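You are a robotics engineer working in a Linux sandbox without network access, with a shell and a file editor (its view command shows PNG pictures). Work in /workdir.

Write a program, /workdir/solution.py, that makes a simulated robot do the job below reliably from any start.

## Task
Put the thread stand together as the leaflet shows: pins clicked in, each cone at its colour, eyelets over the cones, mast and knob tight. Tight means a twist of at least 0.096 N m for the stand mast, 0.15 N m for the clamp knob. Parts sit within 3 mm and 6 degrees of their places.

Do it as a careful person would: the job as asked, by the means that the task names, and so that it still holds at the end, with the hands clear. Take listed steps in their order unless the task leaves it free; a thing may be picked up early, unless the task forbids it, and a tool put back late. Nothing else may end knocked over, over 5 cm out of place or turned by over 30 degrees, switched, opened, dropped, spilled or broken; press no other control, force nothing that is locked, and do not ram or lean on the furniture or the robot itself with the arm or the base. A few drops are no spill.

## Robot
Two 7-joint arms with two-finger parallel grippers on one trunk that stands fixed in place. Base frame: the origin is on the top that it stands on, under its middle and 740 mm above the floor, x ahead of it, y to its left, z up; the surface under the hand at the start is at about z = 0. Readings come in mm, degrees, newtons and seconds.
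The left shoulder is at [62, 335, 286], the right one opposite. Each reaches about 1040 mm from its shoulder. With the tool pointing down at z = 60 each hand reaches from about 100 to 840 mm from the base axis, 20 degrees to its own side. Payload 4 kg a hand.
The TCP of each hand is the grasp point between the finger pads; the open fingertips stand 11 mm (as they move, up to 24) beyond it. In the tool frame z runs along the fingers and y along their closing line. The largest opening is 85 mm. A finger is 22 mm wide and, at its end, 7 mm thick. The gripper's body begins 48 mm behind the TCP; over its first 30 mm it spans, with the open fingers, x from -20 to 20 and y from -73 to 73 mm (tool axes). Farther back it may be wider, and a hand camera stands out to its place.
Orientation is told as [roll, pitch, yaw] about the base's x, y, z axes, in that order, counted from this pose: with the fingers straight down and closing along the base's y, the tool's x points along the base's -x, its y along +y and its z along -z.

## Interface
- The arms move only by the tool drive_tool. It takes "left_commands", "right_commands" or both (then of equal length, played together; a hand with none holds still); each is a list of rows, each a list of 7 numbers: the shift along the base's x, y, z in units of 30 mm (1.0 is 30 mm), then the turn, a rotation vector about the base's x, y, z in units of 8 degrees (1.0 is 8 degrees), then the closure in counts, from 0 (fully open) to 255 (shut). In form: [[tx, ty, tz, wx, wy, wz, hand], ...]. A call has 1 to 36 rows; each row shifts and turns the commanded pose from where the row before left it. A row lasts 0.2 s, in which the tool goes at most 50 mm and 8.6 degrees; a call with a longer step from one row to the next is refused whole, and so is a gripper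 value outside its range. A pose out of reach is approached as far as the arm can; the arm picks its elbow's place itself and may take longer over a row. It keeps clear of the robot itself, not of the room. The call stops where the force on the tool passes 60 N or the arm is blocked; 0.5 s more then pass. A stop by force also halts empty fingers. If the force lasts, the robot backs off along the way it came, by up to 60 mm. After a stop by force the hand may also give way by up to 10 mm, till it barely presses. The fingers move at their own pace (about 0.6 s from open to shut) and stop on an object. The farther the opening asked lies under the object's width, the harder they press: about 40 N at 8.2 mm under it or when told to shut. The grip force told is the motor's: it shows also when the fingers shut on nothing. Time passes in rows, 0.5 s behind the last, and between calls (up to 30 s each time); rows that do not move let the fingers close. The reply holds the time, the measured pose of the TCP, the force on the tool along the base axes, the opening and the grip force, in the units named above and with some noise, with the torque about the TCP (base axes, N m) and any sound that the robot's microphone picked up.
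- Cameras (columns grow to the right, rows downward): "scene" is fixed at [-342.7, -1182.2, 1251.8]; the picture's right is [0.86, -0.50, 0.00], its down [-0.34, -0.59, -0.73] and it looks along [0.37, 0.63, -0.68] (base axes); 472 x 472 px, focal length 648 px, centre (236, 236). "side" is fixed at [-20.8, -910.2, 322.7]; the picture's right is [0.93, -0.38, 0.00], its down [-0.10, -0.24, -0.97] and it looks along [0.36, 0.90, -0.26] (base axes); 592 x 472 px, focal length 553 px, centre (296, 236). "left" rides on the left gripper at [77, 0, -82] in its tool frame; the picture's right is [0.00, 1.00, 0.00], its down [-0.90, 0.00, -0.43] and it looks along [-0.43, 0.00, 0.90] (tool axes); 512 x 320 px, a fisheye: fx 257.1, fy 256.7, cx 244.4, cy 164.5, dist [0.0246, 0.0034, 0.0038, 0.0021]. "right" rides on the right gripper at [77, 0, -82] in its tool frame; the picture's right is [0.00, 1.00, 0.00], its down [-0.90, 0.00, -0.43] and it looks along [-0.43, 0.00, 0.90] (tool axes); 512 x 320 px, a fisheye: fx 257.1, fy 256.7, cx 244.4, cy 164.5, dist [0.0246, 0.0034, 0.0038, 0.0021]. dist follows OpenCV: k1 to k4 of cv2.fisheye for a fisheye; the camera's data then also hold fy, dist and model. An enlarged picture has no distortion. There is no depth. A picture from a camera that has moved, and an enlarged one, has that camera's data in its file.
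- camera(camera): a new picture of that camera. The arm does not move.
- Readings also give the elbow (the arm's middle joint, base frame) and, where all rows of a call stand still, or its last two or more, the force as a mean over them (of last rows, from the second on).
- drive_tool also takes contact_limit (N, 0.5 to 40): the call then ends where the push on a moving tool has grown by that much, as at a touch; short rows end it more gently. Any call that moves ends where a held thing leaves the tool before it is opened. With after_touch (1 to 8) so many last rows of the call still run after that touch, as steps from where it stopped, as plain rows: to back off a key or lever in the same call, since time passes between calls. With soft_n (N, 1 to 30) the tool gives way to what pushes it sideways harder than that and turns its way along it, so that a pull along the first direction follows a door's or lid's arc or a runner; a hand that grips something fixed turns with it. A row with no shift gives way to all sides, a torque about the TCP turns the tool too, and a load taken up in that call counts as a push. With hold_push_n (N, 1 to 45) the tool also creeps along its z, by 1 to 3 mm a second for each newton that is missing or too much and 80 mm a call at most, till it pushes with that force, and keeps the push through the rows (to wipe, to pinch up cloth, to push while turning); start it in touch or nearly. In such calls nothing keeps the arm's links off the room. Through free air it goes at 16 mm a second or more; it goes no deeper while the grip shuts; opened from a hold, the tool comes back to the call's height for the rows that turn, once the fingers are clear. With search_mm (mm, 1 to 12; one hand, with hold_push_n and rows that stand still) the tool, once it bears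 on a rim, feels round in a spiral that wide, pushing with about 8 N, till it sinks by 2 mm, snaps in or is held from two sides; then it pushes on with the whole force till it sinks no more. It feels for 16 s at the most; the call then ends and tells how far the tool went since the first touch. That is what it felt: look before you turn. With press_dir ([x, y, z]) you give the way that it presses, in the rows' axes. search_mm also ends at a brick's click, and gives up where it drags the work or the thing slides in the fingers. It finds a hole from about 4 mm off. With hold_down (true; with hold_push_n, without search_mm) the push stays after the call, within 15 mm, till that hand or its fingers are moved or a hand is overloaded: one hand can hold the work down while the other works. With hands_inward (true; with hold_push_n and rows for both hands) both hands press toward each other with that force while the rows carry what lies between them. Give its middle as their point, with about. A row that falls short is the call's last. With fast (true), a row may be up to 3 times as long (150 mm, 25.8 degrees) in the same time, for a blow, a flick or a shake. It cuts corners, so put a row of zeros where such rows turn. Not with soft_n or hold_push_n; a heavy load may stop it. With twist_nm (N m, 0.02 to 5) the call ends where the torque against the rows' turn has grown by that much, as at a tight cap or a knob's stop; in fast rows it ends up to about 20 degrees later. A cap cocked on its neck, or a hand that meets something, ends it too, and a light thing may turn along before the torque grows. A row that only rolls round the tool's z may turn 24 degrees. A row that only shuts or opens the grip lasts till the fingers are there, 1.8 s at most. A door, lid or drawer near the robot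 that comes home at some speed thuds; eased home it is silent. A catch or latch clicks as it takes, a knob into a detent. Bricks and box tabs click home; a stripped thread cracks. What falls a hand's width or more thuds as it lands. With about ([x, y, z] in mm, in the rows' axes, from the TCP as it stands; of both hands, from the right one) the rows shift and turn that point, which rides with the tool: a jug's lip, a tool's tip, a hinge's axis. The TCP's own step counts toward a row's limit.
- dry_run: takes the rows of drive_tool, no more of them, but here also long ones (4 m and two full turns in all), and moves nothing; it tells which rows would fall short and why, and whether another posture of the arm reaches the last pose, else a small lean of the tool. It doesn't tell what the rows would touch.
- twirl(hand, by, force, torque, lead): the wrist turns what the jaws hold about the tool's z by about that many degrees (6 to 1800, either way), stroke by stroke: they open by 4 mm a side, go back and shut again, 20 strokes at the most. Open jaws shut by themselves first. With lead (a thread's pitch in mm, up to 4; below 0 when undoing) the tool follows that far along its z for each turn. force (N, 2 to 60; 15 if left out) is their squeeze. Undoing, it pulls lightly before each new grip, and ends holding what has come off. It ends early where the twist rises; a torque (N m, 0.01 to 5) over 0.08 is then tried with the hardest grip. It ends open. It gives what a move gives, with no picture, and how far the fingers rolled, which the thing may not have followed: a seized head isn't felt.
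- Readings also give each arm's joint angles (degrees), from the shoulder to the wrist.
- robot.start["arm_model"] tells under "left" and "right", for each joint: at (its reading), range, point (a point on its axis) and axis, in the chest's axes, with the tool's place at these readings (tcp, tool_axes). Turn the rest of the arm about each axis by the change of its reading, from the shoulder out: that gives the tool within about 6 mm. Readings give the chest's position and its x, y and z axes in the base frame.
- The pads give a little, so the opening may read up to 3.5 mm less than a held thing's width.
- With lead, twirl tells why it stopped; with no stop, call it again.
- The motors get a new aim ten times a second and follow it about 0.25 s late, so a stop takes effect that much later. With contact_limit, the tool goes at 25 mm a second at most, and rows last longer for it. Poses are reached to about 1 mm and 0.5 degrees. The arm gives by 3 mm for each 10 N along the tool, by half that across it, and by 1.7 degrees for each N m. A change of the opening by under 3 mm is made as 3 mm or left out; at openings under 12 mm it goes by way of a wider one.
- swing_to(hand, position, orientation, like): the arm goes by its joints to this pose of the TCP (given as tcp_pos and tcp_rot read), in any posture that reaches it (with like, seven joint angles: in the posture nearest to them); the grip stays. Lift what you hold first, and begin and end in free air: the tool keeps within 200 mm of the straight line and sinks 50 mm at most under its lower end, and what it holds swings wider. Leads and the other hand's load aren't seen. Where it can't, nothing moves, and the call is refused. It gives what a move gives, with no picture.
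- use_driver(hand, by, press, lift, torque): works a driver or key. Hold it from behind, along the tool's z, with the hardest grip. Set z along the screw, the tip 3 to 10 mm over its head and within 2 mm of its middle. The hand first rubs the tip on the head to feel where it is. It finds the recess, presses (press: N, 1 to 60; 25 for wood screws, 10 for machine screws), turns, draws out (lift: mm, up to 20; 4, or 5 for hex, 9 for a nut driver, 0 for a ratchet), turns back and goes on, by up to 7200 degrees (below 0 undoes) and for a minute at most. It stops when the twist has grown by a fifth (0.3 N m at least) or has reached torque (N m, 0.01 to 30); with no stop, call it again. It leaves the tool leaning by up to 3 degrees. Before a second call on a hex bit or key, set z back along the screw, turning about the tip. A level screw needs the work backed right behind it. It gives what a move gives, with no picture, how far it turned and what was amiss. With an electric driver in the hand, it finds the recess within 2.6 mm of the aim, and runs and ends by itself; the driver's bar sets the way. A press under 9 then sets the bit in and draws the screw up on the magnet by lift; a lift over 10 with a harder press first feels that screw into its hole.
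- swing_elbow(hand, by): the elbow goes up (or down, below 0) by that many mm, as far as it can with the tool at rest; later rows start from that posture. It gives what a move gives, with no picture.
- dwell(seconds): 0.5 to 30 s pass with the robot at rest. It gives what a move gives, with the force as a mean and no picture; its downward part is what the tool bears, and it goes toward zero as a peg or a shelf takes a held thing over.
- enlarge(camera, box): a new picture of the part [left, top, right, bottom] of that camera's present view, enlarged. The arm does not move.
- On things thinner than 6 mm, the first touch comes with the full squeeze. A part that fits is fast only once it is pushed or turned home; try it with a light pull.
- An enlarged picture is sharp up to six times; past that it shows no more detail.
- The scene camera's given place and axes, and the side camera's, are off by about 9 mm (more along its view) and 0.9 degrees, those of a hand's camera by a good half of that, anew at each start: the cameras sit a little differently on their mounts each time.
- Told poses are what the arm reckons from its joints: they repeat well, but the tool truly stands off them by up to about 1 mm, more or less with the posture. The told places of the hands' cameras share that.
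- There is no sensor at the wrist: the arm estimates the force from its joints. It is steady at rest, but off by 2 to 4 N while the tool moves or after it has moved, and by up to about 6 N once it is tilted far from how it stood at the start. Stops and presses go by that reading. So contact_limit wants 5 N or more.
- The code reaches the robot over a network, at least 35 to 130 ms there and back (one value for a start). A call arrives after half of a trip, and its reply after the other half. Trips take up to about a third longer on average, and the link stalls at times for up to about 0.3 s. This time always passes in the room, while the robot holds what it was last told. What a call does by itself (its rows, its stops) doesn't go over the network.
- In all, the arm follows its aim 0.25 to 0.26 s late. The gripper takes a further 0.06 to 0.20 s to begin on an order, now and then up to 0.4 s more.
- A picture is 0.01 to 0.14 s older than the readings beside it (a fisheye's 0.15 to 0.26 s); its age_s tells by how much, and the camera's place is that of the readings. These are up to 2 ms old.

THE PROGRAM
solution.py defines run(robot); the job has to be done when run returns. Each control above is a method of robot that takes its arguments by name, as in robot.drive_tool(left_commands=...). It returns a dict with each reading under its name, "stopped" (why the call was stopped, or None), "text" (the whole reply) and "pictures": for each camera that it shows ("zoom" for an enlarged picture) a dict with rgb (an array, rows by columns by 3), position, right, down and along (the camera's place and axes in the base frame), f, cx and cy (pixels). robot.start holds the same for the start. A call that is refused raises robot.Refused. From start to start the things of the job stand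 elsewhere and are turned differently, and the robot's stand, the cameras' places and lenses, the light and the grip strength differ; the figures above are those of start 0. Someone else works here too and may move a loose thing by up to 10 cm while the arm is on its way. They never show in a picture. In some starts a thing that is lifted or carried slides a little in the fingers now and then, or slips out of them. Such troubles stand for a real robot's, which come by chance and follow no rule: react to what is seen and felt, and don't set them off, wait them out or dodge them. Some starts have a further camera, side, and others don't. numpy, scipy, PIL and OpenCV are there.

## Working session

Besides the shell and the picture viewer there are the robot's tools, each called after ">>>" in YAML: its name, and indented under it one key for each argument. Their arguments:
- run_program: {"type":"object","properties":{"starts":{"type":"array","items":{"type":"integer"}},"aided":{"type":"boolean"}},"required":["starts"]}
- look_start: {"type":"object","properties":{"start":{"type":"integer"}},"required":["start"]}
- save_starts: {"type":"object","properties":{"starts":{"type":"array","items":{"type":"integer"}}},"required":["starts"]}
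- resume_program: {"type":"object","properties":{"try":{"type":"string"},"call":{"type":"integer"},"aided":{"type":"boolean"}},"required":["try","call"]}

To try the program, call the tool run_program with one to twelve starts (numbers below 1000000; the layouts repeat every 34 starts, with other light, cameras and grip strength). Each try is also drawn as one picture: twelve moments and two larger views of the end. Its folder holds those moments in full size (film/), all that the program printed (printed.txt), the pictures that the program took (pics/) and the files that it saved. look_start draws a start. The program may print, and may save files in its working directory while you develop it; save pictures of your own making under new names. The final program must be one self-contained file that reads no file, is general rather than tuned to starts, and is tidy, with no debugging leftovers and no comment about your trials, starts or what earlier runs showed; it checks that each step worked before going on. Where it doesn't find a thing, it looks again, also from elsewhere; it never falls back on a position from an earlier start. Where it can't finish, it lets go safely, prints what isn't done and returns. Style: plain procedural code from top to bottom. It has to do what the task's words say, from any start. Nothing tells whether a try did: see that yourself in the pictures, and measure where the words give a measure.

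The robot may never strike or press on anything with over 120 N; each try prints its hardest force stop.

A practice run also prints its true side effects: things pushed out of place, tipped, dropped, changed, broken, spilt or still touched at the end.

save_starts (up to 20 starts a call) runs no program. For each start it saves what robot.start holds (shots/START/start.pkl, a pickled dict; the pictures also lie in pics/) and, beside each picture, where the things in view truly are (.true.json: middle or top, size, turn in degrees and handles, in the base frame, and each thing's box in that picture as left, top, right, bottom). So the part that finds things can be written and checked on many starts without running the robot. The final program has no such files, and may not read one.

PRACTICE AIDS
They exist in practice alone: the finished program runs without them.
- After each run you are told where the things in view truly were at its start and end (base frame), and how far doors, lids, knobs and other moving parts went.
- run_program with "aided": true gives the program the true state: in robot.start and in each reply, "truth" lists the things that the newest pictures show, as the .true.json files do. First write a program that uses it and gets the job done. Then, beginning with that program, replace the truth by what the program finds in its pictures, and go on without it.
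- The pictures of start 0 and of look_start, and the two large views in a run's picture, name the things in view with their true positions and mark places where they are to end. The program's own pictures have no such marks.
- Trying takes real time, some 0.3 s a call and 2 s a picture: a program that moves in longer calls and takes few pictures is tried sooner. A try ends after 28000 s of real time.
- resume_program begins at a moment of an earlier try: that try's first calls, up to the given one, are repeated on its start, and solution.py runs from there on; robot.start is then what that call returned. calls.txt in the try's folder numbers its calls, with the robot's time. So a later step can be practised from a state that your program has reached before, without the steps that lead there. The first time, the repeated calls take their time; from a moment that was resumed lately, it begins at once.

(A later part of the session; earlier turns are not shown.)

```bash
cd /workdir && cat src/68_plan.py src/70_handle.py
```

```text
def grip_of(thing):
    return GRIPS[thing["kind"].split()[-1]]


def held_as(thing, tool):
    """A resting thing's pose in the tool's frame. A pin's ends are alike: the one nearer the hand counts as its top."""
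    grip = relative(tool, thing["pose"])
    return joined(grip, (100.0 * UP, turn([180, 0, 0]))) if thing["kind"] == "pin" and grip[1][2, 2] > 0.0 else grip


def level_pitch(grip):
    """The pitch of the tool at which what it holds stands upright."""
    return heading([-grip[1][2, 2], grip[1][0, 2]])


def holding_pose(target, grip):
    """The tool's pose that brings a thing, held at the grip's pose in the tool's frame, to the target."""
    axes = target[1] @ grip[1].T
    return target[0] - axes @ grip[0], axes


def grasp_pose(point, depth, width, yaw, pitch):
    """The tool's pose that pinches a point with the fingertips some depth under it. Leaning, it uses their low corner."""
    axes, lean = tool_axes(yaw, pitch), math.radians(abs(pitch))
    inward = min(11.0, depth / max(2.0 * math.sin(lean), 1e-6))
    contact = [-np.sign(pitch) * (11.0 - inward), 0.0, fingertip(width) - (depth - inward * math.sin(lean)) / math.cos(lean)]
    return point - axes @ contact, axes


def pick_options(job, thing, pitch):
    """Ways to take a thing, in groups that hold it alike, each with the floor under the fingers.

    A way is the tool's pose in the grip, lifted, and on the approach."""
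    grip, shape, pose = grip_of(thing), SHAPES[thing["kind"]], pose_of(job, thing)
    standing, bearing = pose[1][2, 2] > 0.8, heading(pose[1][:, 2 if "round" in shape else 1])
    yaw_groups = [np.arange(0.0, 360.0, 15.0)] if "round" in shape and abs(pose[1][2, 2]) > 0.99 else [[bearing], [bearing + 180.0]]
    groups = []
    for contact, yaws in itertools.product([grip["contact"]] if standing else grip["lying"], yaw_groups):
        point = out_of(pose, np.array([0.0, grip["aside"], contact]))
        floor = floor_under(job, point)
        depth = min(grip["depth"], point[2] - floor - 1.5) if standing else min(14.0, point[2] - floor - 0.5)
        grasps = [grasp_pose(point, depth, grip["width"], yaw, pitch) for yaw in yaws]
        if depth > 2.0 and gap_to_blocks(hand_blocks(grip["open"]), into(grasps[0], out_of(pose, shape["solid"]))) > 2.0:
            groups.append((floor, [[grasp, shifted(grasp, LIFT * UP), *(shifted(grasp, 32.0 * UP - back * grasp[1][:, 2]) for back in (0, 35, 70))]
                                   for grasp in grasps]))
    return groups


def shortfall(thing, grip, seat):
    """How far above its seat a thing must be let go, so that the pin through it does not meet the hand."""
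    if thing["kind"] == "pad":
        return PIN_TOP - seat[2]
    pin = SHAPES["pin"]["solid"] + [0, 0, 5.0 - seat[2]] if grip_of(thing)["entry"] == PIN_TOP else np.zeros((0, 3))
    return next(short for short in np.arange(0.0, 200.0) if gap_to_blocks(hand_blocks(85.0), out_of(grip, pin - short * UP)) > 3.0)


def seat_options(job, thing, grip, seat):
    """Ways to seat a held thing: for each the tool's pose as it lets go, as the thing enters, and above the whole stand."""
    target, entry = joined(job["base"]["pose"], upright(*seat)), grip_of(thing)["entry"]
    above = max(entry, *(part["pose"][0][2] + SHAPES[part["kind"]]["blocks"][:, 5].max() for part in seated(job) + [job["base"]]))
    rises = (shortfall(thing, grip, seat), entry - seat[2] + HOVER, above - seat[2] + 35.0)
    yaws = np.arange(0.0, 360.0, 15.0) if "round" in SHAPES[thing["kind"]] else [0.0]
    poses = [holding_pose((target[0], turn([0, 0, yaw]) @ target[1]), grip) for yaw in yaws]
    return [[shifted(pose, rise * UP) for rise in rises] for pose in poses]


def table_options(job, hand, thing, grip, pitch):
    """Ways to put a held thing down on a free spot of the table: for each the tool's pose there and above."""
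    taken, options = cKDTree(obstacles(job, [thing])[:, :2]), []
    spots = np.array([from_polar(job, hand, bearing, radius, WRIST)[0] for bearing in range(-60, 61, 10) for radius in range(280, 561, 40)])
    room = np.min([taken.query(spots[:, :2])[0].clip(max=140.0), *(level - spots @ normal - 40.0 for normal, level in job["walls"])], axis=0)
    for spot_at in spots[np.argsort(0.05 * np.linalg.norm(spots - pose_of(job, thing)[0], axis=1) - room)[:12:3]]:
        for yaw in np.arange(0.0, 360.0, 30.0):
            axes = tool_axes(yaw, pitch)
            solid = out_of(grip, SHAPES[thing["kind"]]["solid"]) @ axes.T
            place = spot_at - np.r_[solid[:, :2].mean(axis=0), solid[:, 2].min()]
            if taken.query((solid + place)[::3, :2])[0].min() > 25.0:
                options.append([(place, axes), (place + LIFT * UP, axes)])
    return options


def lean_cost(pitch):
    return 5.0 * (abs(pitch) > 3.0) + 0.4 * abs(pitch) + (pitch / 12.0) ** 2 + 0.15 * max(0.0, -pitch)


def plan_place(job, hand, thing, grip, seat, limit=np.inf):
    """The best way (or None) to bring a held thing to its seat or, with no seat, to the table, and the strain of that.

    On the table it is to stand as nearly upright as the hand can turn it, but a rod that was lying is laid down again."""
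    pitch = level = level_pitch(grip)
    rod, opening = thing["kind"] in RODS, grip_of(thing)["open"] - 4.0
    if seat is None:
        pitch = level - 90.0 * np.sign(level) if rod and abs(level) > 20.0 else np.clip(level, -45.0, 65.0)
        cost = lean_cost(pitch) + 3.0 * abs(level - pitch) * (not rod)
    else:
        cost = lean_cost(level) + (0.0 if abs(level) < grip_of(thing)["lean"] + 4.0 else 60.0 if rod and abs(level) < 72.0 else np.inf)
    if cost >= limit:
        return None, np.inf
    if seat is None:
        poses, more = easiest(job, hand, table_options(job, hand, thing, grip, pitch), opening, obstacles(job, [thing]), 0.0, limit - cost)
    else:
        points = obstacles(job, [thing, job["base"]] + seated(job, seat))
        poses, more = easiest(job, hand, seat_options(job, thing, grip, seat), opening, points, BASE_TOP, limit - cost)
    return poses, cost + more


def plan(job, thing, seat):
    """The least strain with which a thing is taken and placed, and the hand and the two ways for that."""
    best = (np.inf, None, None, None)
    if seat is not None and thing["kind"] not in RODS and thing["pose"][1][2, 2] < 0.8:
        return best
    points = {0.0: obstacles(job, [thing]), BASE_TOP: obstacles(job, [thing, job["base"]])}
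    for pitch in sorted(np.arange(-70.0, 71.0, 5.0), key=lean_cost):
        cost = lean_cost(pitch)
        for (floor, group), hand in itertools.product(pick_options(job, thing, pitch) if cost < best[0] else [], HANDS):
            picking, more = easiest(job, hand, group, grip_of(thing)["open"], points[floor], floor, best[0] - cost)
            placing, last = plan_place(job, hand, thing, held_as(thing, picking[0]), seat, best[0] - cost - more) if picking else (None, 0.0)
            if placing:
                best = (cost + more + last, hand, picking, placing)
    return best


PIN_TOP, HOVER, LIFT = 105.0, 3.5, 95.0
RODS = ("pin", "mast")
GRIPS = {kind: dict(zip(("contact", "depth", "aside", "lying", "width", "open", "shut", "lean", "entry", "ring", "dip"), values)) for kind, values in {
    "pin": (82.0, 18.5, 0.0, (30.0, 44.0, 56.0, 70.0), 8.0, 28.0, 0.0, 15.0, BASE_TOP, 4.5, 8.0),
    "pad": (6.5, 5.0, 0.0, (4.5,), 43.0, 74.0, 0.0, 40.0, PIN_TOP, 3.0, 3.0),
    "insert": (12.0, 6.0, 0.0, (10.0,), 34.0, 54.0, 0.0, 40.0, PIN_TOP, 3.0, 8.0),
    "cone": (58.0, 6.0, 0.0, (42.0, 56.0), 46.8, 68.0, 0.0, 40.0, PIN_TOP, None, 8.0),
    "mast": (180.0, 22.4, 0.0, (120.0, 150.0), 16.0, 36.0, 0.0, 0.0, 34.0, 3.0, 7.0),
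    "bar": (6.0, 4.5, -24.3, (5.0,), 14.0, 36.0, 0.0, 30.0, 242.0, 2.1, 8.0),
    "knob": (10.0, 6.5, 0.0, (8.0,), 25.6, 48.0, 0.0, 0.0, 242.0, 2.1, 5.0)}.items()}


def close_on(job, hand, thing):
    """Shut the fingers. Tells whether they have met a thing of the right width; if not, they open again."""
    grip = grip_of(thing)
    reply = set_opening(job, hand, grip["shut"])
    if abs(reply[hand + "_opening"] - grip["width"]) < 3.0 + 0.12 * grip["width"] and reply[hand + "_gripper_force"] > 0.7:
        return True
    set_opening(job, hand, grip["open"])
    return False


def pick(job, hand, thing, poses):
    """Take a thing, with a look at it from afar and one from close by, and lift it clear."""
    was, least = thing["pose"], 0.45 if thing["pose"][1][2, 2] > 0.999 else 0.3
    job["closure"][hand] = closure_for(grip_of(thing)["open"])
    travel(job, hand, poses[-1])
    for width, rises in ((4.0 if thing["on"] == "rack" else 9.0, (32.0, 12.0)), (2.5, (12.0, 0.0))):
        look_at(job, hand, thing, width, least)
        grasp = joined(thing["pose"], relative(was, poses[0]))
        touched = lead(job, hand, [shifted(grasp, rise * UP) for rise in rises], step=5.0, still=REST, contact_limit=8.0)
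        if touched and tool_pose(job, hand)[0][2] > grasp[0][2] + 2.0:
            break
        settle(job, hand, shifted(grasp, rises[-1] * UP + touched * UP))
    place, axes = held_as(thing, tool_pose(job, hand))
    if tool_pose(job, hand)[0][2] > grasp[0][2] + 2.5 or not close_on(job, hand, thing):
        thing["on"] = None
        job["shunned"][hand].append(grasp)
        nudge(job, hand, 60.0 * UP, step=15.0)
        raise Mishap(f"the fingers did not get round the {thing['kind']}")
    thing.update(on=hand, pose=(place * [1, 0, 1], axes))
    nudge(job, hand, 32.0 * UP, step=6.0)
    lead(job, hand, [shifted(grasp, LIFT * UP)], step=20.0, still=2)
    measure_grip(job, hand)


def put_down(job, hand):
    """Set the held thing down on a free spot of the table, where it has to be sought afresh."""
    thing = held_by(job, hand)
    for _ in range(2):
        poses, _ = plan_place(job, hand, thing, thing["pose"], None)
        if poses is None:
            raise Mishap(f"there is no place to put the {thing['kind']} down")
        make_room(job, hand, poses)
        travel(job, hand, poses[-1])
        measure_grip(job, hand)
    lead(job, hand, [shifted(poses[0], -2.0 * UP)], step=4.0, still=1, contact_limit=6.0)
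    thing.update(pose=pose_of(job, thing), on=None)
    set_opening(job, hand, grip_of(thing)["open"])
    lead(job, hand, [poses[-1]], step=10.0)


def step_aside(job, hand, thing, over, centre):
    """A shift from the pose over a point, away from the camera's side, after which nothing in the hand hides that point."""
    shape, toward = SHAPES[thing["kind"]], unit(over[1][:, 0] * [1, 1, 0])
    extent, points = (shape["solid"] @ joined(over, thing["pose"])[1].T @ toward).max(), centre + ring(8.0, 0.0)
    for distance in np.arange(11.0, 60.0, 5.0):
        tool = shifted(over, 6.0 * UP - (extent + distance) * toward)
        eye, held = hand_camera(job, hand, tool)["place"], joined(tool, thing["pose"])
        hidden = hidden_by_fingers({"tool": tool, "opening": job["now"][hand + "_opening"]}, points, eye).any()
        if not hidden and not ("round" in shape and hidden_by_part(shape["profile"], into(held, points), into(held, eye), 1.0).any()):
            break
    return tool[0] - over[0]


def bring_over(job, hand, thing, seat):
    """Carry the held thing to its seat, and measure the seat and the grip. Gives the thing's pose as it meets the entry."""
    grip = grip_of(thing)
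    poses, _ = plan_place(job, hand, thing, thing["pose"], seat)
    planned = relative(job["base"]["pose"], joined(poses[-1], thing["pose"]))
    make_room(job, hand, poses)
    travel(job, hand, poses[-1])
    look_at(job, hand, job["base"], 9.0, 0.4)
    measure_grip(job, hand)
    entry = joined(job["base"]["pose"], (np.r_[seat[:2], grip["entry"]], planned[1]))
    high = holding_pose(joined(job["base"]["pose"], planned), thing["pose"])
    if not grip["ring"]:
        lead(job, hand, [high], step=15.0)
        return entry
    over = holding_pose(shifted(entry, HOVER * UP), thing["pose"])
    beside = step_aside(job, hand, thing, over, entry[0])
    lead(job, hand, [shifted(high, beside), shifted(over, beside)], step=20.0, still=REST)
    found = find_ring(job, hand, entry[0], grip["ring"], 4.0)
    entry = entry if found is None else (found, entry[1])
    lead(job, hand, [holding_pose(shifted(entry, (HOVER + 6.0) * UP), thing["pose"])], step=15.0)
    return entry


def thread_on(job, hand, thing, entry):
    """Lower the held thing till it has entered. Where it meets a rim, try gently a little to the side."""
    for aside in np.vstack([np.zeros(3), ring(1.5, 0, 3), -ring(1.5, 0, 3), ring(3.0, 0, 8)]):
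        start = holding_pose(shifted(entry, aside + HOVER * UP), thing["pose"])
        lead(job, hand, [start], step=10.0, still=2)
        settle(job, hand, start, thing["pose"][0])
        nudge(job, hand, -(HOVER + grip_of(thing)["dip"]) * UP, step=1.0, still=2, contact_limit=5.0)
        sunk = entry[0][2] - pose_of(job, thing)[0][2]
        if sunk > 3.0 or thing["kind"] == "pad":
            return
        nudge(job, hand, (sunk + HOVER) * UP)
    raise Mishap(f"the {thing['kind']} does not go on")


def let_go(job, hand, thing, seat):
    """Open the fingers round a seated thing and draw them up clear of it."""
    thing.update(on="stand", pose=upright(*seat))
    nudge(job, hand, max(0.0, tool_pose(job, hand)[0][2] - aimed_pose(job, hand)[0][2]) * UP, contact_limit=40.0)
    set_opening(job, hand, grip_of(thing)["open"] - 4.0)
    top = max(grip_of(thing)["entry"], seat[2] + SHAPES[thing["kind"]]["blocks"][:, 5].max())
    nudge(job, hand, (top + 60.0 - aimed_pose(job, hand)[0][2]) * UP, step=15.0, still=REST)


def reach_in(job, hands, options, opening, without):
    """Bring the handiest of some empty hands to a pose at the stand, after a look at the base.

    Each option lists that pose and the approach to it. Gives the hand and the option's poses as corrected."""
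    choices = [(*easiest(job, hand, options, opening, obstacles(job, without, None if len(hands) > 1 else other(hand)), BASE_TOP), hand) for hand in hands]
    poses, _, hand = min(choices, key=lambda entry: entry[1])
    if poses is None:
        raise Mishap("no hand gets to its place at the stand")
    if len(hands) > 1:
        ease_arm(job, hand)
        make_room(job, hand, poses)
    job["closure"][hand], was = closure_for(opening), job["base"]["pose"]
    travel(job, hand, poses[-1])
    look_at(job, hand, job["base"], 6.0, 0.3)
    poses = [joined(job["base"]["pose"], relative(was, pose)) for pose in poses]
    if lead(job, hand, poses[::-1], step=5.0, still=2, contact_limit=8.0):
        job["shunned"][hand].append(poses[0])
        raise Mishap(f"the {hand} hand met something at the stand")
    settle(job, hand, poses[0])
    return hand, poses
```

```bash
cd /workdir && cat src/80_steps.py
```

```text
def part_at(job, kind, seat):
    return next((thing for thing in seated(job, seat) if thing["kind"] == kind), None)


def take_part(job, kind, seat):
    """Get a part of a kind into a hand so that it can go to its seat, if need be by way of a better spot on the table.

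    Gives that part, or the one that turns out to be at the seat already."""
    for _ in range(4):
        if job["base"]["on"] is None:
            find_again(job, job["base"])
        parts = [thing for thing in job["things"] if thing["kind"] == kind and thing["on"] != "stand"]
        for thing in parts:
            if thing["on"] in HANDS and plan_place(job, thing["on"], thing, thing["pose"], seat)[0]:
                return thing
            if thing["on"] in HANDS:
                put_down(job, thing["on"])
            if thing["on"] is None and (thing["pose"] is not None or all(part["on"] is None for part in parts)):
                find_again(job, thing, seat)
        if part_at(job, kind, seat):
            return part_at(job, kind, seat)
        for goal in (seat, None):
            _, hand, picking, placing, thing = min(((*plan(job, thing, goal), thing) for thing in parts if thing["on"]), key=lambda entry: entry[0])
            if hand:
                break
        else:
            raise Mishap(f"no hand can take the {kind}")
        ease_arm(job, hand)
        make_room(job, hand, picking + placing)
        pick(job, hand, thing, picking)
        if goal is None:
            put_down(job, hand)
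    raise Mishap(f"the {kind} cannot be brought to its seat")


def fetch(job, kind, seat):
    """Start a part of a kind into its seat. Gives the hand that still holds it (None if it was there before) and the part."""
    thing = part_at(job, kind, seat) or take_part(job, kind, seat)
    if thing["on"] == "stand":
        return None, thing
    hand = thing["on"]
    entry = bring_over(job, hand, thing, seat)
    job["heard"] = ""
    thread_on(job, hand, thing, entry)
    return hand, thing


def push_home(job, hand, lowest):
    """Press down in short pushes till a click is heard, the push is hard, or the tool is at its lowest. Tells of the click."""
    for _ in range(24):
        if "snap" in job["heard"] or job["now"][hand + "_force"][2] > 50.0 or tool_pose(job, hand)[0][2] < lowest:
            break
        nudge(job, hand, -3.0 * UP, step=1.0, contact_limit=30.0)
    if "snap" in job["heard"]:
        nudge(job, hand, -1.5 * UP, step=1.0, contact_limit=30.0)
    return "snap" in job["heard"]


def click_pin(job, seat):
    """Push a pin in as it is held; if it does not click so, press on its top with the shut fingertips."""
    hand, pin = fetch(job, "pin", seat)
    if hand:
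        pin["fast"] = push_home(job, hand, 55.0)
        let_go(job, hand, pin, seat)
    if pin.get("fast"):
        return
    home = out_of(job["base"]["pose"], np.r_[seat[:2], PIN_TOP + fingertip(0.0)])
    options = [[(home + rise * UP, tool_axes(yaw)) for rise in (9.0, 80.0)] for yaw in np.arange(0.0, 360.0, 15.0)]
    hand, poses = reach_in(job, HANDS, options, 0.0, [pin])
    job["heard"] = ""
    clicked = push_home(job, hand, poses[0][0][2] - 14.0)
    above_home = tool_pose(job, hand)[0][2] - poses[0][0][2] + 9.0
    lead(job, hand, [poses[-1]], step=15.0)
    pin["fast"] = clicked or abs(above_home) < 1.5
    if not pin["fast"] and above_home < 0.0:
        pin.update(pose=pose_of(job, pin), on=None)
    if not pin["fast"]:
        raise Mishap("the pin does not click in")


def stack_part(job, kind, seat):
    """Lower an insert or a cone along its pin, which may lean a little. A pad is squashed by the grip and slides down once free."""
    hand, thing = fetch(job, kind, seat)
    if hand and kind != "pad":
        foot, now = out_of(job["base"]["pose"], seat + shortfall(thing, thing["pose"], seat) * UP), pose_of(job, thing)[0]
        share = np.interp(foot[2], [0.0, PIN_TOP], [0.7, 0.0])
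        nudge(job, hand, (foot - now) * [share, share, 1.0], step=5.0, still=1, contact_limit=6.0)
    if hand:
        let_go(job, hand, thing, seat)
        confirm(job, hand, thing)


def hold_screw(job, kind, seat):
    """Have a screwed part on its thread and a hand squarely round it, taking it anew if need be. Gives the hand and the part."""
    hand, thing = fetch(job, kind, seat)
    grip, resting = grip_of(thing), seat + SCREWS[kind]["thread"] * UP
    if hand:
        nudge(job, hand, -6.0 * UP, step=1.0, contact_limit=6.0)
        slid = thing["pose"][0][2] - (grip["contact"] - grip["depth"] + fingertip(grip["width"]))
        if abs(level_pitch(thing["pose"])) < 2.0 and abs(slid) < 4.0:
            thing.update(on="stand", pose=upright(*resting))
            return hand, thing
        let_go(job, hand, thing, resting)
    if not thing.get("fast"):
        thing["pose"] = upright(*resting)
    hand, _ = reach_in(job, HANDS, [way[:2] for way in pick_options(job, thing, 0.0)[0][1]], grip["open"], seated(job, seat))
    if not close_on(job, hand, thing):
        thing.update(pose=pose_of(job, thing), on=None)
        raise Mishap(f"the {kind} is not on its thread")
    return hand, thing


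def twirl(job, hand, thing, by):
    screw = SCREWS[thing["kind"]]
    reply = call(job, "twirl", hand=hand, by=by, force=20, torque=screw["torque"] * (1.0 if by > 0 else 2.0), lead=math.copysign(screw["lead"], by))
    job["aim"][hand], job["closure"][hand] = None, closure_for(reply[hand + "_opening"])
    thing["turned"] = thing.get("turned", 0.0) + math.copysign(reply["fingers rolled"], by)
    return reply["stopped"] or ""


def screw_tight(job, hand, thing):
    """Turn a part till the twist has risen to its torque, and try again if that comes before the end of its thread."""
    screw, early = SCREWS[thing["kind"]], 0
    for _ in range(8):
        stopped = twirl(job, hand, thing, 900)
        early += "torque" in stopped
        if "torque" in stopped and (thing["turned"] > 330.0 * screw["thread"] / screw["lead"] or early == 3):
            thing["fast"] = True
            return
        if stopped and "torque" not in stopped:
            break
    raise Mishap(f"the {thing['kind']} does not get tight")


def screw_mast(job, seat):
    hand, mast = hold_screw(job, "mast", seat)
    screw_tight(job, hand, mast)
    let_go(job, hand, mast, seat)


def measure_bar(job, hand, bar):
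    """How far the guide bar is turned from its place over the cones, in degrees."""
    look_at(job, hand, job["base"], 6.0, 0.3)
    askew = heading(confirm(job, hand, bar)[1][:, 0])
    bar["pose"] = upright(*bar["pose"][0], askew)
    return askew


def lay_bar(job, seat):
    hand, bar = fetch(job, "bar", seat)
    if hand:
        nudge(job, hand, (out_of(job["base"]["pose"], seat)[2] - 1.0 - pose_of(job, bar)[0][2]) * UP, step=2.0, contact_limit=6.0)
        let_go(job, hand, bar, seat)
        measure_bar(job, hand, bar)


def fork_options(bar):
    """Ways to straddle an end of the guide bar with the fingers: for each the tool's pose at the bar and drawn back."""
    options = []
    for end, pitch in itertools.product((-1, 1), (-50.0, -45.0, -55.0, -40.0, -60.0)):
        axes = bar[1] @ tool_axes(90.0 + 90.0 * end, pitch)
        pose = (out_of(bar, np.array([80.0 * end, -42.65, -7.0])) - axes @ [11.0, 0.0, fingertip(FORK)], axes)
        options.append([pose, shifted(pose, 45.0 * UP - 20.0 * axes[:, 2])])
    return options


def clamp_bar(job, seat):
    """Tighten the knob while the other hand keeps the guide bar from turning with it, and see that the bar is square."""
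    hand, knob = hold_screw(job, "knob", seat)
    bar, helper = part_at(job, "bar", seat), other(hand)
    job["shunned"][hand].append(tool_pose(job, hand))
    _, poses = reach_in(job, [helper], fork_options(pose_of(job, bar)), FORK + 24.0, seated(job, seat))
    set_opening(job, helper, FORK)
    if knob.get("fast"):
        twirl(job, hand, knob, -90)
    was, bar["pose"] = pose_of(job, bar), upright(*bar["pose"][0], bar.get("allowance", 0.0))
    poses = [joined(pose_of(job, bar), relative(was, pose)) for pose in poses]
    lead(job, helper, poses[:1], step=2.0, still=2, contact_limit=8.0)
    screw_tight(job, hand, knob)
    set_opening(job, helper, FORK + 24.0)
    lead(job, helper, poses[1:], step=10.0)
    let_go(job, hand, knob, seat)
    make_room(job, hand, [tool_pose(job, hand)])
    askew = measure_bar(job, hand, bar)
    bar["allowance"] = float(np.clip(bar.get("allowance", 0.0) - askew, -4.0, 4.0))
    if abs(askew) > 1.5:
        raise Mishap(f"the guide bar is {askew:.1f} degrees askew")


def steps(job):
    """The leaflet's steps in their order: what each is called, what does it and with which arguments."""
    marks = list(zip(job["colours"], SEATS))
    return ([(f"the pin at the {colour} mark", click_pin, [np.array([x, 0, 5.0])]) for colour, x in marks]
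            + [(f"the {kind} at the {colour} mark", stack_part, [kind, np.array([x, 0, z])])
               for kind, z in (("pad", BASE_TOP), ("insert", 29.0)) for colour, x in marks]
            + [(f"the {colour} cone", stack_part, [colour + " cone", np.array([x, 0, 29.0])]) for colour, x in marks]
            + [(f"the {name}", action, [np.array([0, 56.0, z])])
               for name, action, z in (("mast", screw_mast, BASE_TOP), ("guide bar", lay_bar, 220.0), ("knob", clamp_bar, 230.0))])


def new_job(robot):
    start = robot.start
    kinds = ["base", "leaflet", "rack", "bar", *(colour + " cone" for colour in COLOURS), *["pad"] * 4, *["insert"] * 4, "knob", *["pin"] * 4, "mast"]
    things = [{"kind": kind, "on": None, "pose": None} for kind in kinds]
    job = {"robot": robot, "now": start, "things": things, "base": things[0], "walls": [], "heard": "", "overviews": 0,
           "aim": {hand: None for hand in HANDS}, "closure": {hand: 0.0 for hand in HANDS}, "shunned": {hand: [] for hand in HANDS},
           "mount": {hand: np.zeros(6) for hand in HANDS}, "shoulder": {}, "mirror": {}, "lens": {}}
    for hand in HANDS:
        points = start["arm_model"][hand]["point"]
        job["shoulder"][hand] = np.array([*points[0][:2], points[1][2]]) + start["chest position"]
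        job["mirror"][hand] = np.where(np.arange(7) % 2, 1.0, -np.sign(start["arm_model"][hand]["axis"][0][2]))
        job["lens"][hand] = take_picture(job, hand)
    return job


def loosen_grips(job):
    """Open fingers that carry nothing but are still shut, so that they take nothing along."""
    for hand in HANDS:
        if not held_by(job, hand) and (job["now"][hand + "_gripper_force"] > 0.7 or job["now"][hand + "_opening"] < 20.0):
            set_opening(job, hand, min(85.0, job["now"][hand + "_opening"] + 20.0))


def attempt(job, name, action, arguments, tries=6):
    """Do a step, and go on from where it stands when something goes wrong. Tells whether it is done."""
    job["shunned"] = {hand: [] for hand in HANDS}
    for _ in range(tries):
        try:
            loosen_grips(job)
            action(job, *arguments)
            return True
        except Mishap as mishap:
            print(f"{name}: {mishap}")
    return False


def park(job, hand):
    """Put down whatever is still held and take the hand well clear."""
    if held_by(job, hand):
        put_down(job, hand)
    home = from_polar(job, hand, 0.0, 290.0, 780.0)
    make_room(job, hand, [home])
    travel(job, hand, home)


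def run(robot):
    job = new_job(robot)
    raise_hands(job)
    if not any(attempt(job, "the first look", survey, [variant], 1) for variant in range(3)):
        print("not done: any of it, for the parts were not found")
        return
    work = steps(job)
    while work and attempt(job, *work[0]):
        work.pop(0)
    for hand in HANDS:
        attempt(job, "clearing the hands", park, [hand], 3)
    if work:
        print("not done:", ", ".join(name for name, _, _ in work))


FORK = 12.8
SCREWS = {"mast": {"thread": 4.6, "lead": 1.25, "torque": 0.15}, "knob": {"thread": 5.3, "lead": 1.0, "torque": 0.23}}
```

```bash
cd /workdir && cat dev/harness4.py dev/x3.py dev/x4.py dev/L; cat dev/sub.py dev/m.py
```

```text
import sys,pickle,time,traceback
A=np.array; np.set_printoptions(suppress=True,precision=1,linewidth=200)
_run=run; J={}; N=[0]; CALLS=[0]; MISH=[]; _print=print
def print(*a):
    s=' '.join(str(x) for x in a); MISH.append(s); log('PRINT',s)
def log(*a): _print(f"[{CALLS[0]} {J['job']['now']['t'] if J else 0:.0f}]",*a,file=LOG)
def st(job,h):
    r=job['now']; return f"{h[0]} {A(r[h+'_tcp_pos'])} {A(r[h+'_tcp_rot'])} F{A(r[h+'_force'])} op {r[h+'_opening']}/{r[h+'_gripper_force']} q{[int(x) for x in r[h+'_joint angles']]}"
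_call=call
def call(job,control,**k):
    J['job']=job; r=_call(job,control,**k); CALLS[0]+=1
    extra=[l for l in r['text'].split('\n') if l.startswith(('heard','stopped','the ','fingers','strokes')) or 'reach' in l or 'short' in l]
    h=k.get('hand') or ('left' if 'left_commands' in k else 'right')
    if control not in('camera','enlarge') and (extra or 'contact_limit' in k or control!='drive_tool'): log('  ',control[:5],st(job,h),[e[:95] for e in extra])
    if r.get('truth'): J['truth']=r['truth']
    return r
def dump(job,pic,shape,pose,tag,screens=()):
    cam=camera_of(pic,job['mount'][pic['hand']]); e=visible_edges(pic,cam,shape,pose,screens); im=pic['rgb'].copy()
    for u,v in project(cam,out_of(pose,e[:,:3])): cv2.circle(im,(int(round(u*8)),int(round(v*8))),7,(0,255,0),-1,cv2.LINE_AA,3)
    cv2.imwrite(f'o{CALLS[0]:03d}_{tag}.jpg',im[...,::-1],[1,80])
def kind_of(shape): return next((k for k,s in SHAPES.items() if s is shape),'ring').split()[-1]
def slim(p): return {k:v for k,v in p.items() if k!='slopes'}
def tilt(p): return math.degrees(math.acos(np.clip(p[1][2,2],-1,1)))
_fit=fit_on_table
def fit_on_table(job,pictures,shape,pose,width,screens=()):
    p2,s=_fit(job,pictures,shape,pose,width,screens)
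    if len(pictures)==1 and not J.get('quiet'):
        log('fit',kind_of(shape),p2[0],f'{heading(p2[1][:,0]):.1f} d',p2[0]-pose[0],f'share {s:.2f}'); dump(job,pictures[0],shape,p2,kind_of(shape),screens)
    return p2,s
_free=fit_freely
def fit_freely(job,pictures,shape,pose,width,screens=()):
    q=J.get('quiet'); J['quiet']=True; p2,s=_free(job,pictures,shape,pose,width,screens); J['quiet']=q
    if not q:
        log('free',kind_of(shape),p2[0],f'{heading(p2[1][:,0]):.1f} tilt {tilt(p2):.1f} d',p2[0]-pose[0],f'share {s:.2f}'); dump(job,pictures[0],shape,p2,'free',screens)
        pickle.dump(dict(P=[slim(p) for p in pictures],mount=job['mount'],kind=next(k for k,v in SHAPES.items() if v is shape),pose=pose,screens=screens),open(f'free{CALLS[0]:03d}.pkl','wb'))
    return p2,s
_spot=spot
def spot(job,view,kind,taken,fallen=False):
    J['quiet']=True; t0=time.process_time(); p,s=_spot(job,view,kind,taken,fallen); J['quiet']=False
    log('SPOTF' if fallen else 'spot',kind,None if p is None else (p[0],round(heading(p[1][:,0])),round(tilt(p))),f'{s:.2f} cpu {time.process_time()-t0:.0f}')
    if fallen and p is not None and len(view['pictures'])<4: dump(job,view['pictures'][0],SHAPES[kind],p,'spot')
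    return p,s
_view=table_view
def table_view(job,pictures,low,high,known=np.zeros((0,3))):
    pickle.dump(dict(P=[slim(p) for p in pictures],mount=job['mount'],low=low,high=high,known=known,things=job['things'],shoulder=job['shoulder']),open(f'view{CALLS[0]:03d}.pkl','wb')); return _view(job,pictures,low,high,known)
_mount=fit_mount
def fit_mount(job,hand,pictures,base):
    J['quiet']=True; r=_mount(job,hand,pictures,base); J['quiet']=False; log('mount',hand,len(pictures),job['mount'][hand],r[0][0],f'{r[1]:.2f}'); return r
TN={'pad':'felt pad','insert':'cone insert','bar':'guide bar','cone':'thread cone','pin':'spool pin','mast':'mast','knob':'knob'}
_held=fit_held
def fit_held(job,pic,kind,grip):
    g,s=_held(job,pic,kind,grip); P=joined(pic['tool'],g); dump(job,pic,SHAPES[kind],P,'held')
    pickle.dump(dict(pic=slim(pic),mount=job['mount'],kind=kind,grip=grip),open(f'held{CALLS[0]:03d}.pkl','wb'))
    c=out_of(P,A([0,-25.75,5]) if kind=='bar' else A([0,0,SHAPES[kind]['blocks'][0,5]/2])); tr=''
    T=[t for t in J.get('truth',[]) if TN[kind.split()[-1]] in t['name']]
    if T:
        t=min(T,key=lambda t:np.linalg.norm(t['centre']-c)); tr=f"true off {(t['centre']-c)@pic['tool'][1]} tilt {t['tilt']}"
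    log('held',kind,g[0],'d',g[0]-grip[0],f'tilt {tilt(P):.1f} share {s:.2f}',tr); return g,s
_pick=pick
def pick(job,hand,thing,poses):
    log('PICK',thing['kind'],hand,thing['pose'][0],'yaw,pitch',A(tool_angles(poses[0][1])[:2])); _pick(job,hand,thing,poses); log('  picked',st(job,hand))
_plan=plan
def plan(job,thing,seat):
    t0=time.process_time(); r=_plan(job,thing,seat); log('plan',thing['kind'],'table' if seat is None else 'seat',f'{r[0]:.1f}',r[1],f'cpu {time.process_time()-t0:.0f}'); return r
_bring=bring_over
def bring_over(job,hand,thing,seat):
    r=_bring(job,hand,thing,seat); log('  over',r[0]); return r
_put=put_down
def put_down(job,hand):
    log('PUT DOWN',hand); _put(job,hand)
_again=find_again
def find_again(job,thing,seat=None):
    log('FIND AGAIN',thing['kind']); _again(job,thing,seat); log('  found',thing['on'],thing['pose'][0],round(tilt(thing['pose'])))
_bar=measure_bar
def measure_bar(job,hand,bar):
    a=_bar(job,hand,bar); T={t['name']:t for t in J.get('truth',[])}
    log('BAR askew',round(a,2),[(n,t.get('turn'),t.get('tilt')) for n,t in T.items() if 'guide' in n or 'base' in n]); return a
_attempt=attempt
def attempt(job,name,action,arguments,tries=6):
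    log('=====',name); pickle.dump(dict({k:v for k,v in job.items() if k!='robot'},now={k:v for k,v in job['now'].items() if k not in('pictures','truth')},step=name),open(f'job{CALLS[0]:03d}.pkl','wb')); return _attempt(job,name,action,arguments,tries)
def run(robot):
    global LOG
    LOG=open('log.txt','w',buffering=1); t0=time.time()
    try: (dev_run if 'dev_run' in globals() else _run)(robot)
    except Exception: log(traceback.format_exc()); MISH.append(traceback.format_exc()[-300:])
    _print('; '.join(MISH)[:500],f'real {time.time()-t0:.0f}')


_thread=thread_on; PADN=[0]
def thread_on(job,hand,thing,entry):
    if thing['kind']=='pad':
        k=PADN[0]; PADN[0]+=1; size={1:0.8,2:1.3,3:1.8}.get(k,0.0); ang=90*((int(abs(job['base']['pose'][0][1]))+k)%4)
        off=tool_pose(job,hand)[1]@(size*turn([0,0,ang])[:,0])*[1,1,0]; log('OFFSET',size,ang); entry=shifted(entry,off)
    _thread(job,hand,thing,entry)
    if thing['kind']=='pad':
        log('  at touch: pad - pin in tool',(pose_of(job,thing)[0]-entry[0]+off)@tool_pose(job,hand)[1]); fit_held(job,take_picture(job,hand,out_of(pose_of(job,thing),SHAPES['pad']['solid']),10),'pad',thing['pose'])
def dev_run(robot):
    job=new_job(robot); raise_hands(job); attempt(job,'look',survey,[0],1); w=steps(job)
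    for s in w[:8]: attempt(job,*s,3)


ASK=[55.0]; FIRST=[True]
def rd(job,h,tag,r=None):
    r=r or job['now']; log('  G',tag,r[h+'_opening'],r[h+'_gripper_force'],(r['stopped'] or '')[-70:-40])
_close=close_on; _hold=check_hold
def check_hold(job,hand,reply):
    t=held_by(job,hand)
    if not (t and t['kind']=='pad'): _hold(job,hand,reply)
def close_on(job,hand,thing):
    if thing['kind']!='pad': return _close(job,hand,thing)
    def go(w,n=0):
        set_opening(job,hand,w); rd(job,hand,f'ask {w}')
        for k in range(n): call(job,'dwell',seconds=0.5); rd(job,hand,'   dwell')
    if FIRST[0]:
        FIRST[0]=False
        go(55.0,2); go(74.0); call(job,'dwell',seconds=3)
        go(60.0); go(56.5,1); go(53.0,1); go(49.5,1); go(0.0); go(55.0,5); go(74.0); call(job,'dwell',seconds=3)
    go(ASK[0]+4.5); go(ASK[0],1); return True
def dev_run(robot):
    job=new_job(robot); raise_hands(job); attempt(job,'look',survey,[0],1); w=steps(job); attempt(job,*w[1],3)
    seat=A([-40.,0,20]); GRIPS['pad']['width']=55.5
    for ask in (54.5,56.0):
        ASK[0]=ask; pad=None
        for off in ((0,0),(0,.5),(0,-.5),(1,0),(-1,0),(0,1),(0,-1),(0,0)):
            try:
                if pad is None:
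                    pad=take_part(job,'pad',seat); hand=pad['on']; entry=bring_over(job,hand,pad,seat); rd(job,hand,'over')
                g0=pad['pose']; T=tool_pose(job,hand)[1]
                start=holding_pose(shifted(entry,T@A([*off,0.])*[1,1,0]+1.5*UP),pad['pose']); lead(job,hand,[start],step=10.,still=2); settle(job,hand,start,pad['pose'][0])
                r=drive(job,hand,[shifted(aimed_pose(job,hand),-9*UP)],step=1.0,still=2); at=(out_of(tool_pose(job,hand),g0[0])-entry[0])@T
                measure_grip(job,hand); g1=pad['pose']; tl=tilt(joined(tool_pose(job,hand),g1))
                log('TRIAL',ask,off,'at',at,'slid',g1[0]-g0[0],f'tilt {tl:.1f}','op',r[hand+'_opening'],r[hand+'_gripper_force'],'F',r[hand+'_force'],(r['stopped'] or '')[:60])
                drive(job,hand,[shifted(start,6*UP)],step=1.5,still=3); measure_grip(job,hand); g2=pad['pose']; tl=tilt(joined(tool_pose(job,hand),g2))
                log('  BACK',g2[0]-g0[0],f'tilt {tl:.1f}',job['now'][hand+'_gripper_force'])
                if job['now'][hand+'_gripper_force']<0.25: log('LOST'); return
                if np.linalg.norm(g2[0]-g0[0])>2.5 or tl>5: nudge(job,hand,40*UP); put_down(job,hand); pad=None
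            except Mishap as m: print(m); return
        if pad is not None: nudge(job,hand,40*UP); put_down(job,hand)
#!/bin/bash
grep -v -E "spot|mount" /workdir/runs/$1/log.txt | sed -E "s/stopped in row ([0-9]+) \([a-z]+ hand\): the force on the tool changed by as much[^'\"]*/touch@\1/; s/ +/ /g; s/\[ /[/g" | cut -c1-${W:-190}
def sub(p,a,b,n=1):
    p='/workdir/src/'+p if '/' not in p else '/workdir/'+p; s=open(p).read(); assert a in s,(p,a); open(p,'w').write(s.replace(a,b) if n==0 else s.replace(a,b,n))
def between(p,a,b,new):
    p='/workdir/src/'+p if '/' not in p else '/workdir/'+p; s=open(p).read(); i=s.index(a); j=s.index(b,i) if b else len(s); open(p,'w').write(s[:i]+new+s[j:])
import sys,cv2,numpy as np,glob
fs=[f for a in sys.argv[3:] for f in sorted(glob.glob(a))]; cols=int(sys.argv[1]); S=int(sys.argv[2]); ims=[]
for f in fs:
    im=cv2.imread(f); k=S/max(im.shape[:2]); im=cv2.resize(im,None,fx=k,fy=k,interpolation=cv2.INTER_AREA); c=np.zeros((S,S,3),np.uint8); c[:im.shape[0],:im.shape[1]]=im[:S,:S]
    cv2.putText(c,f.split('start')[-1][:22],(3,12),0,0.42,(0,255,255)); ims.append(c)
ims+=[ims[0]*0]*(-len(ims)%cols); cv2.imwrite('/workdir/tmp/m.png',np.vstack([np.hstack(ims[k:k+cols]) for k in range(0,len(ims),cols)]))
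```

```bash
cd /workdir && cat dev/p2.py dev/p3.py dev/off.py; ls runs; nproc; free -g
```

```text
import sys; sys.path.insert(0,'/workdir/dev')
from off import *
import re
def fit_sq(job,pic,grip,s,free):
    tool=pic['tool']; shape=SHAPES['pad']; cam=camera_of(pic,job['mount'][pic['hand']]); sl=slopes(pic,1.0); v=A([0,0,0,0,0,s])
    def pose(v):
        g=nudged(grip,np.r_[v[:3],v[4],v[3],0]); return joined(tool,(g[0],np.diag([1,v[5],1])@g[1]))
    for w in (2.5,1.5,1,.7,.5,.5):
        e=visible_edges(pic,cam,shape,pose(v),()); px,n=edge_pixels(cam,e,pose(v)); sc=cam['focus'][0]/125; win=max(2.5,w*sc); off,stg=nearest_edges(sl,px,n,win)
        R=[]
        for k in free:
            dv=np.zeros(6); dv[k]=0.001 if k==5 else .1; R.append(((project(cam,out_of(pose(v+dv),e[:,:3]))-px)*n).sum(1)/dv[k])
        R=A(R).T; W=np.tanh(stg/.1)**2/(1+(off/(.4*win))**2); v[free]+=np.linalg.solve(R.T*W@R+1e-3*np.eye(len(free)),R.T*W@off)
    return v,np.sqrt((W*off**2).sum()/W.sum())/sc,e,off/sc,W
if __name__=='__main__':
  for R in sorted(f for a in sys.argv[1:] for f in glob.glob('/workdir/runs/'+a)):
    L=open(R+'/log.txt').read().split('\n')
    for i,l in enumerate(L):
        if 'held pad' in l and 'picked' in L[i+1]:
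            c=int(l[1:].split()[0]); d=pickle.load(open(f'{R}/held{c:03d}.pkl','rb')); job=dict(mount=d['mount']); p=d['pic']
            g=d['grip']; v,r,*_=fit_sq(job,p,g,(p['opening']-.5)/57.8,[0,1,2,5]); v2,r2,*_=fit_sq(job,p,g,(p['opening']-.5)/57.8,[0,1,2,3,5])
            print(R[-12:],c,p['hand'][0],'pitch',round(level_pitch(g)),'op',p['opening'],'d',v[:3],f'w-op {v[5]*57.8-p["opening"]:.1f} rms {r:.2f} | tilt free',v2[:4],f'{r2:.2f}',l.split('tilt')[-1])
import sys; sys.path.insert(0,'/workdir/dev')
exec(open('/workdir/dev/p2.py').read().split("if __name__")[0])
D=[]
for R in sorted(glob.glob('/workdir/runs/026_*')+glob.glob('/workdir/runs/028_*')):
    L=open(R+'/log.txt').read().split('\n')
    for i,l in enumerate(L):
        if 'held pad' in l and 'picked' in L[i+1]:
            d=pickle.load(open(f"{R}/held{int(l[1:].split()[0]):03d}.pkl",'rb'))
            if abs(level_pitch(d['grip']))<3: D.append(d)
print(len(D))
for prof,rings in (([(28.9,0),(28.9,8),(27.9,9)],[(4.5,9)]),([(28,0),(29,1),(29,8),(28,9)],[(4.5,9)]),([(28,0),(29,1),(29,8),(28,9)],[(4.5,9),(29,8)]),([(29,0),(29,8),(28,9)],[(4.5,9),(29,8)]),([(28.4,0),(28.9,.5),(28.9,8),(27.9,9)],[(4.5,9)])):
    SHAPES['pad']=turned_part(prof,rings); o=[];o2=[]
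    for d in D:
        p=d['pic']; job=dict(mount=d['mount']); v,r,*_=fit_sq(job,p,d['grip'],(p['opening']+.3)/57.8,[0,1,2,3,5]); v1,r1,*_=fit_sq(job,p,d['grip'],(p['opening']+.3)/57.8,[0,1,2,5])
        if abs(v[3])<3: o.append([*v[:4],v[5]*2*prof[1][0]-p['opening'],r]); o2.append([*v1[:3],v1[5]*2*prof[1][0]-p['opening'],r1])
    o=A(o);o2=A(o2); print(prof,rings,len(o),'\n  med',np.median(o,0),'mad',1.48*np.median(abs(o-np.median(o,0)),0),'\n  tilt0',np.median(o2,0),'mad',1.48*np.median(abs(o2-np.median(o2,0)),0))
import glob,pickle,time,sys,os
for f in sorted(glob.glob('/workdir/src/*.py')): exec(compile(open(f).read(),f,'exec'))
A=np.array; np.set_printoptions(suppress=True,precision=2,linewidth=200)
def up(x,y,z=0,yaw=0): return (A([x,y,z],float),turn([0,0,yaw]))
RUNS=sorted(glob.glob('/workdir/runs/019_*'))
def load(R):
    G=pickle.load(open(R+'/geo.pkl','rb')); job=dict(mount={h:np.zeros(6) for h in HANDS},shoulder=G['shoulder'],lens=G['lens'],things=[])
    if os.path.exists(R+'/mount.pkl'): job['mount']=pickle.load(open(R+'/mount.pkl','rb'))
    return G,job
def tbase(G):
    t=[t for t in G['truth'] if t['name']=='stand base'][0]; R=turn([0,0,t['yaw']]); return (A([*t['centre'][:2],0])-14*R[:,1],R)
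def overlay(job,pic,shape,pose,im=None,col=(0,255,0)):
    cam=camera_of(pic,job['mount'][pic['hand']]); e=visible_edges(pic,cam,shape,pose,()); im=pic['rgb'].copy() if im is None else im
    for u,v in project(cam,out_of(pose,e[:,:3])): cv2.circle(im,(int(round(u*8)),int(round(v*8))),5,col,-1,cv2.LINE_AA,3)
    return im
def mont(ims,cols,path='/workdir/tmp/m.png',scale=1):
    ims=[np.dstack([i]*3) if i.ndim==2 else i for i in ims]; ims=[np.clip(i*255,0,255).astype(np.uint8) if i.dtype!=np.uint8 else i for i in ims]
    ims+=[ims[0]*0]*(-len(ims)%cols); M=np.vstack([np.hstack(ims[k:k+cols]) for k in range(0,len(ims),cols)])
    cv2.imwrite(path,cv2.resize(M,None,fx=scale,fy=scale,interpolation=cv2.INTER_AREA)[...,::-1])
003_start0
004_start2
005_start0
006_start2
007_start2
008_start2
009_start2
010_start2
011_start2
012_start2
013_start2
014_start2
015_start2
016_start2
017_start2
018_start2
019_start0
019_start15
019_start29
019_start30
019_start35
019_start5
019_start52
019_start9
020_start2
020_start9
021_start2
021_start35
021_start9
022_start2
022_start35
022_start52
022_start9
023_start2
024_start1
024_start10
024_start11
024_start12
024_start13
024_start3
024_start4
024_start6
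024_start7
024_start8
025_start14
025_start17
025_start18
025_start19
025_start20
026_start1
026_start10
026_start13
026_start15
026_start16
026_start29
026_start30
026_start5
026_start6
026_start8
027_start1
027_start10
027_start21
027_start22
027_start23
027_start30
027_start6
027_start8
028_start10
028_start23
028_start30
028_start8
2
               total        used        free      shared  buff/cache   available
Mem:               3           0           3           0           0           3
Swap:              0           0           0
```

```bash
cd /workdir && for r in 028_start8 028_start30; do echo == $r; W=150 dev/L $r | grep -E " G |TRIAL|BACK|LOST|PRINT" | head -48; done
```

```text
== 028_start8
[144 217] G ask 55.0 54.0 2.2 
[145 218] G dwell 54.0 2.3 
[146 219] G dwell 54.0 2.6 
[147 220] G ask 74.0 74.0 0.1 
[149 226] G ask 60.0 60.0 0.0 
[150 227] G ask 56.5 57.2 1.5 
[151 228] G dwell 57.2 1.6 
[152 230] G ask 53.0 52.4 3.6 
[153 231] G dwell 52.4 3.6 
[154 232] G ask 49.5 50.0 5.6 
[155 233] G dwell 50.0 5.6 
[156 235] G ask 0.0 40.4 38.8 
[157 237] G ask 55.0 56.0 0.9 
[158 238] G dwell 56.0 1.1 
[159 239] G dwell 56.0 1.5 
[160 240] G dwell 56.0 1.2 
[161 241] G dwell 56.0 1.7 
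[162 242] G dwell 56.0 0.8 
[163 244] G ask 74.0 73.6 0.1 
[165 249] G ask 59.0 58.9 0.0 
[166 250] G ask 54.5 53.6 2.5 
[167 252] G dwell 53.6 2.4 
[177 265] G over 53.6 2.2 
[178 266] PRINT the right hand did not get there: stopped in row 3 (right hand): the held thing left the tool; the commanded pose is now the measured 
== 028_start30
[138 226] G ask 55.0 53.6 1.6 
[139 227] G dwell 54.0 1.7 
[140 228] G dwell 54.0 1.6 
[141 229] G ask 74.0 73.6 0.0 
[143 234] G ask 60.0 59.6 0.0 
[144 236] G ask 56.5 56.8 0.1 
[145 237] G dwell 56.8 0.3 
[146 239] G ask 53.0 51.6 3.8 
[147 240] G dwell 51.6 3.3 
[148 241] G ask 49.5 50.0 4.7 
[149 242] G dwell 50.0 4.7 
[150 244] G ask 0.0 39.6 40.2 
[151 247] G ask 55.0 55.6 0.7 
[152 248] G dwell 55.6 1.3 
[153 249] G dwell 55.6 1.0 
[154 250] G dwell 55.6 0.6 
[155 251] G dwell 56.0 0.6 
[156 252] G dwell 55.6 0.8 
[157 254] G ask 74.0 73.6 0.1 
[159 259] G ask 59.0 58.8 0.2 
[160 261] G ask 54.5 53.6 1.1 
[161 262] G dwell 54.0 2.1 
[171 276] G over 53.6 1.6 
[178 285] TRIAL 54.5 (0, 0) at [1.4 -0.3 4.1] slid [2.1 -0. -5.1] tilt 31.0 op 54.0 2.7 F [-0.2, -1.5, 3.4] 
[180 290] BACK [2. -0. -6.2] tilt 46.5 1.3
[214 350] G ask 59.0 59.2 0.1 
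[215 351] G ask 54.5 54.8 1.4 
[216 352] G dwell 54.8 1.7 
[226 368] G over 54.8 2.1 
[233 375] TRIAL 54.5 (0, 0.5) at [1.3 0.6 1.6] slid [1.5 0.1 -1.9] tilt 13.9 op 54.8 2.1 F [0.9, -1.6, 0.7] stopped in row 4 (left hand): the held thi
[235 379] BACK [1.3 -0. -1.6] tilt 23.6 0.8
[269 443] G ask 59.0 59.2 0.0 
[270 445] G ask 54.5 54.8 1.6 
[271 446] G dwell 54.8 2.1 
[281 461] G over 54.8 1.5 
[288 469] TRIAL 54.5 (0, -0.5) at [-0.1 -0.7 1.9] slid [1.8 0. -2.2] tilt 25.0 op 54.8 2.5 F [-0.2, -1.6, 1.7] stopped in row 4 (left hand): the held 
[290 473] BACK [-0. 0. -0.4] tilt 27.1 1.3
[324 540] G ask 59.0 59.2 0.0 
[325 542] G ask 54.5 54.8 1.8 
[326 543] G dwell 54.8 1.0 
[336 559] G over 54.8 0.9 
[342 566] TRIAL 54.5 (1, 0) at [1.7 0.2 7.4] slid [0.3 -0.1 -1. ] tilt 3.5 op 54.8 1.1 F [-0.4, -1.9, -1.7] 
[344 571] BACK [0.4 -0. -0.4] tilt 1.5 1.0
[351 580] TRIAL 54.5 (-1, 0) at [-1.1 0.4 3.1] slid [1.1 -0.4 -0.7] tilt 36.8 op 54.8 1.9 F [0.4, -0.8, 0.3] stopped in row 6 (left hand): the held th
[353 584] BACK [0.7 -0.2 -0.1] tilt 37.3 1.5
[384 641] G ask 59.0 59.2 0.1 
[385 642] G ask 54.5 54.8 1.4 
[386 644] G dwell 54.8 1.9 
```

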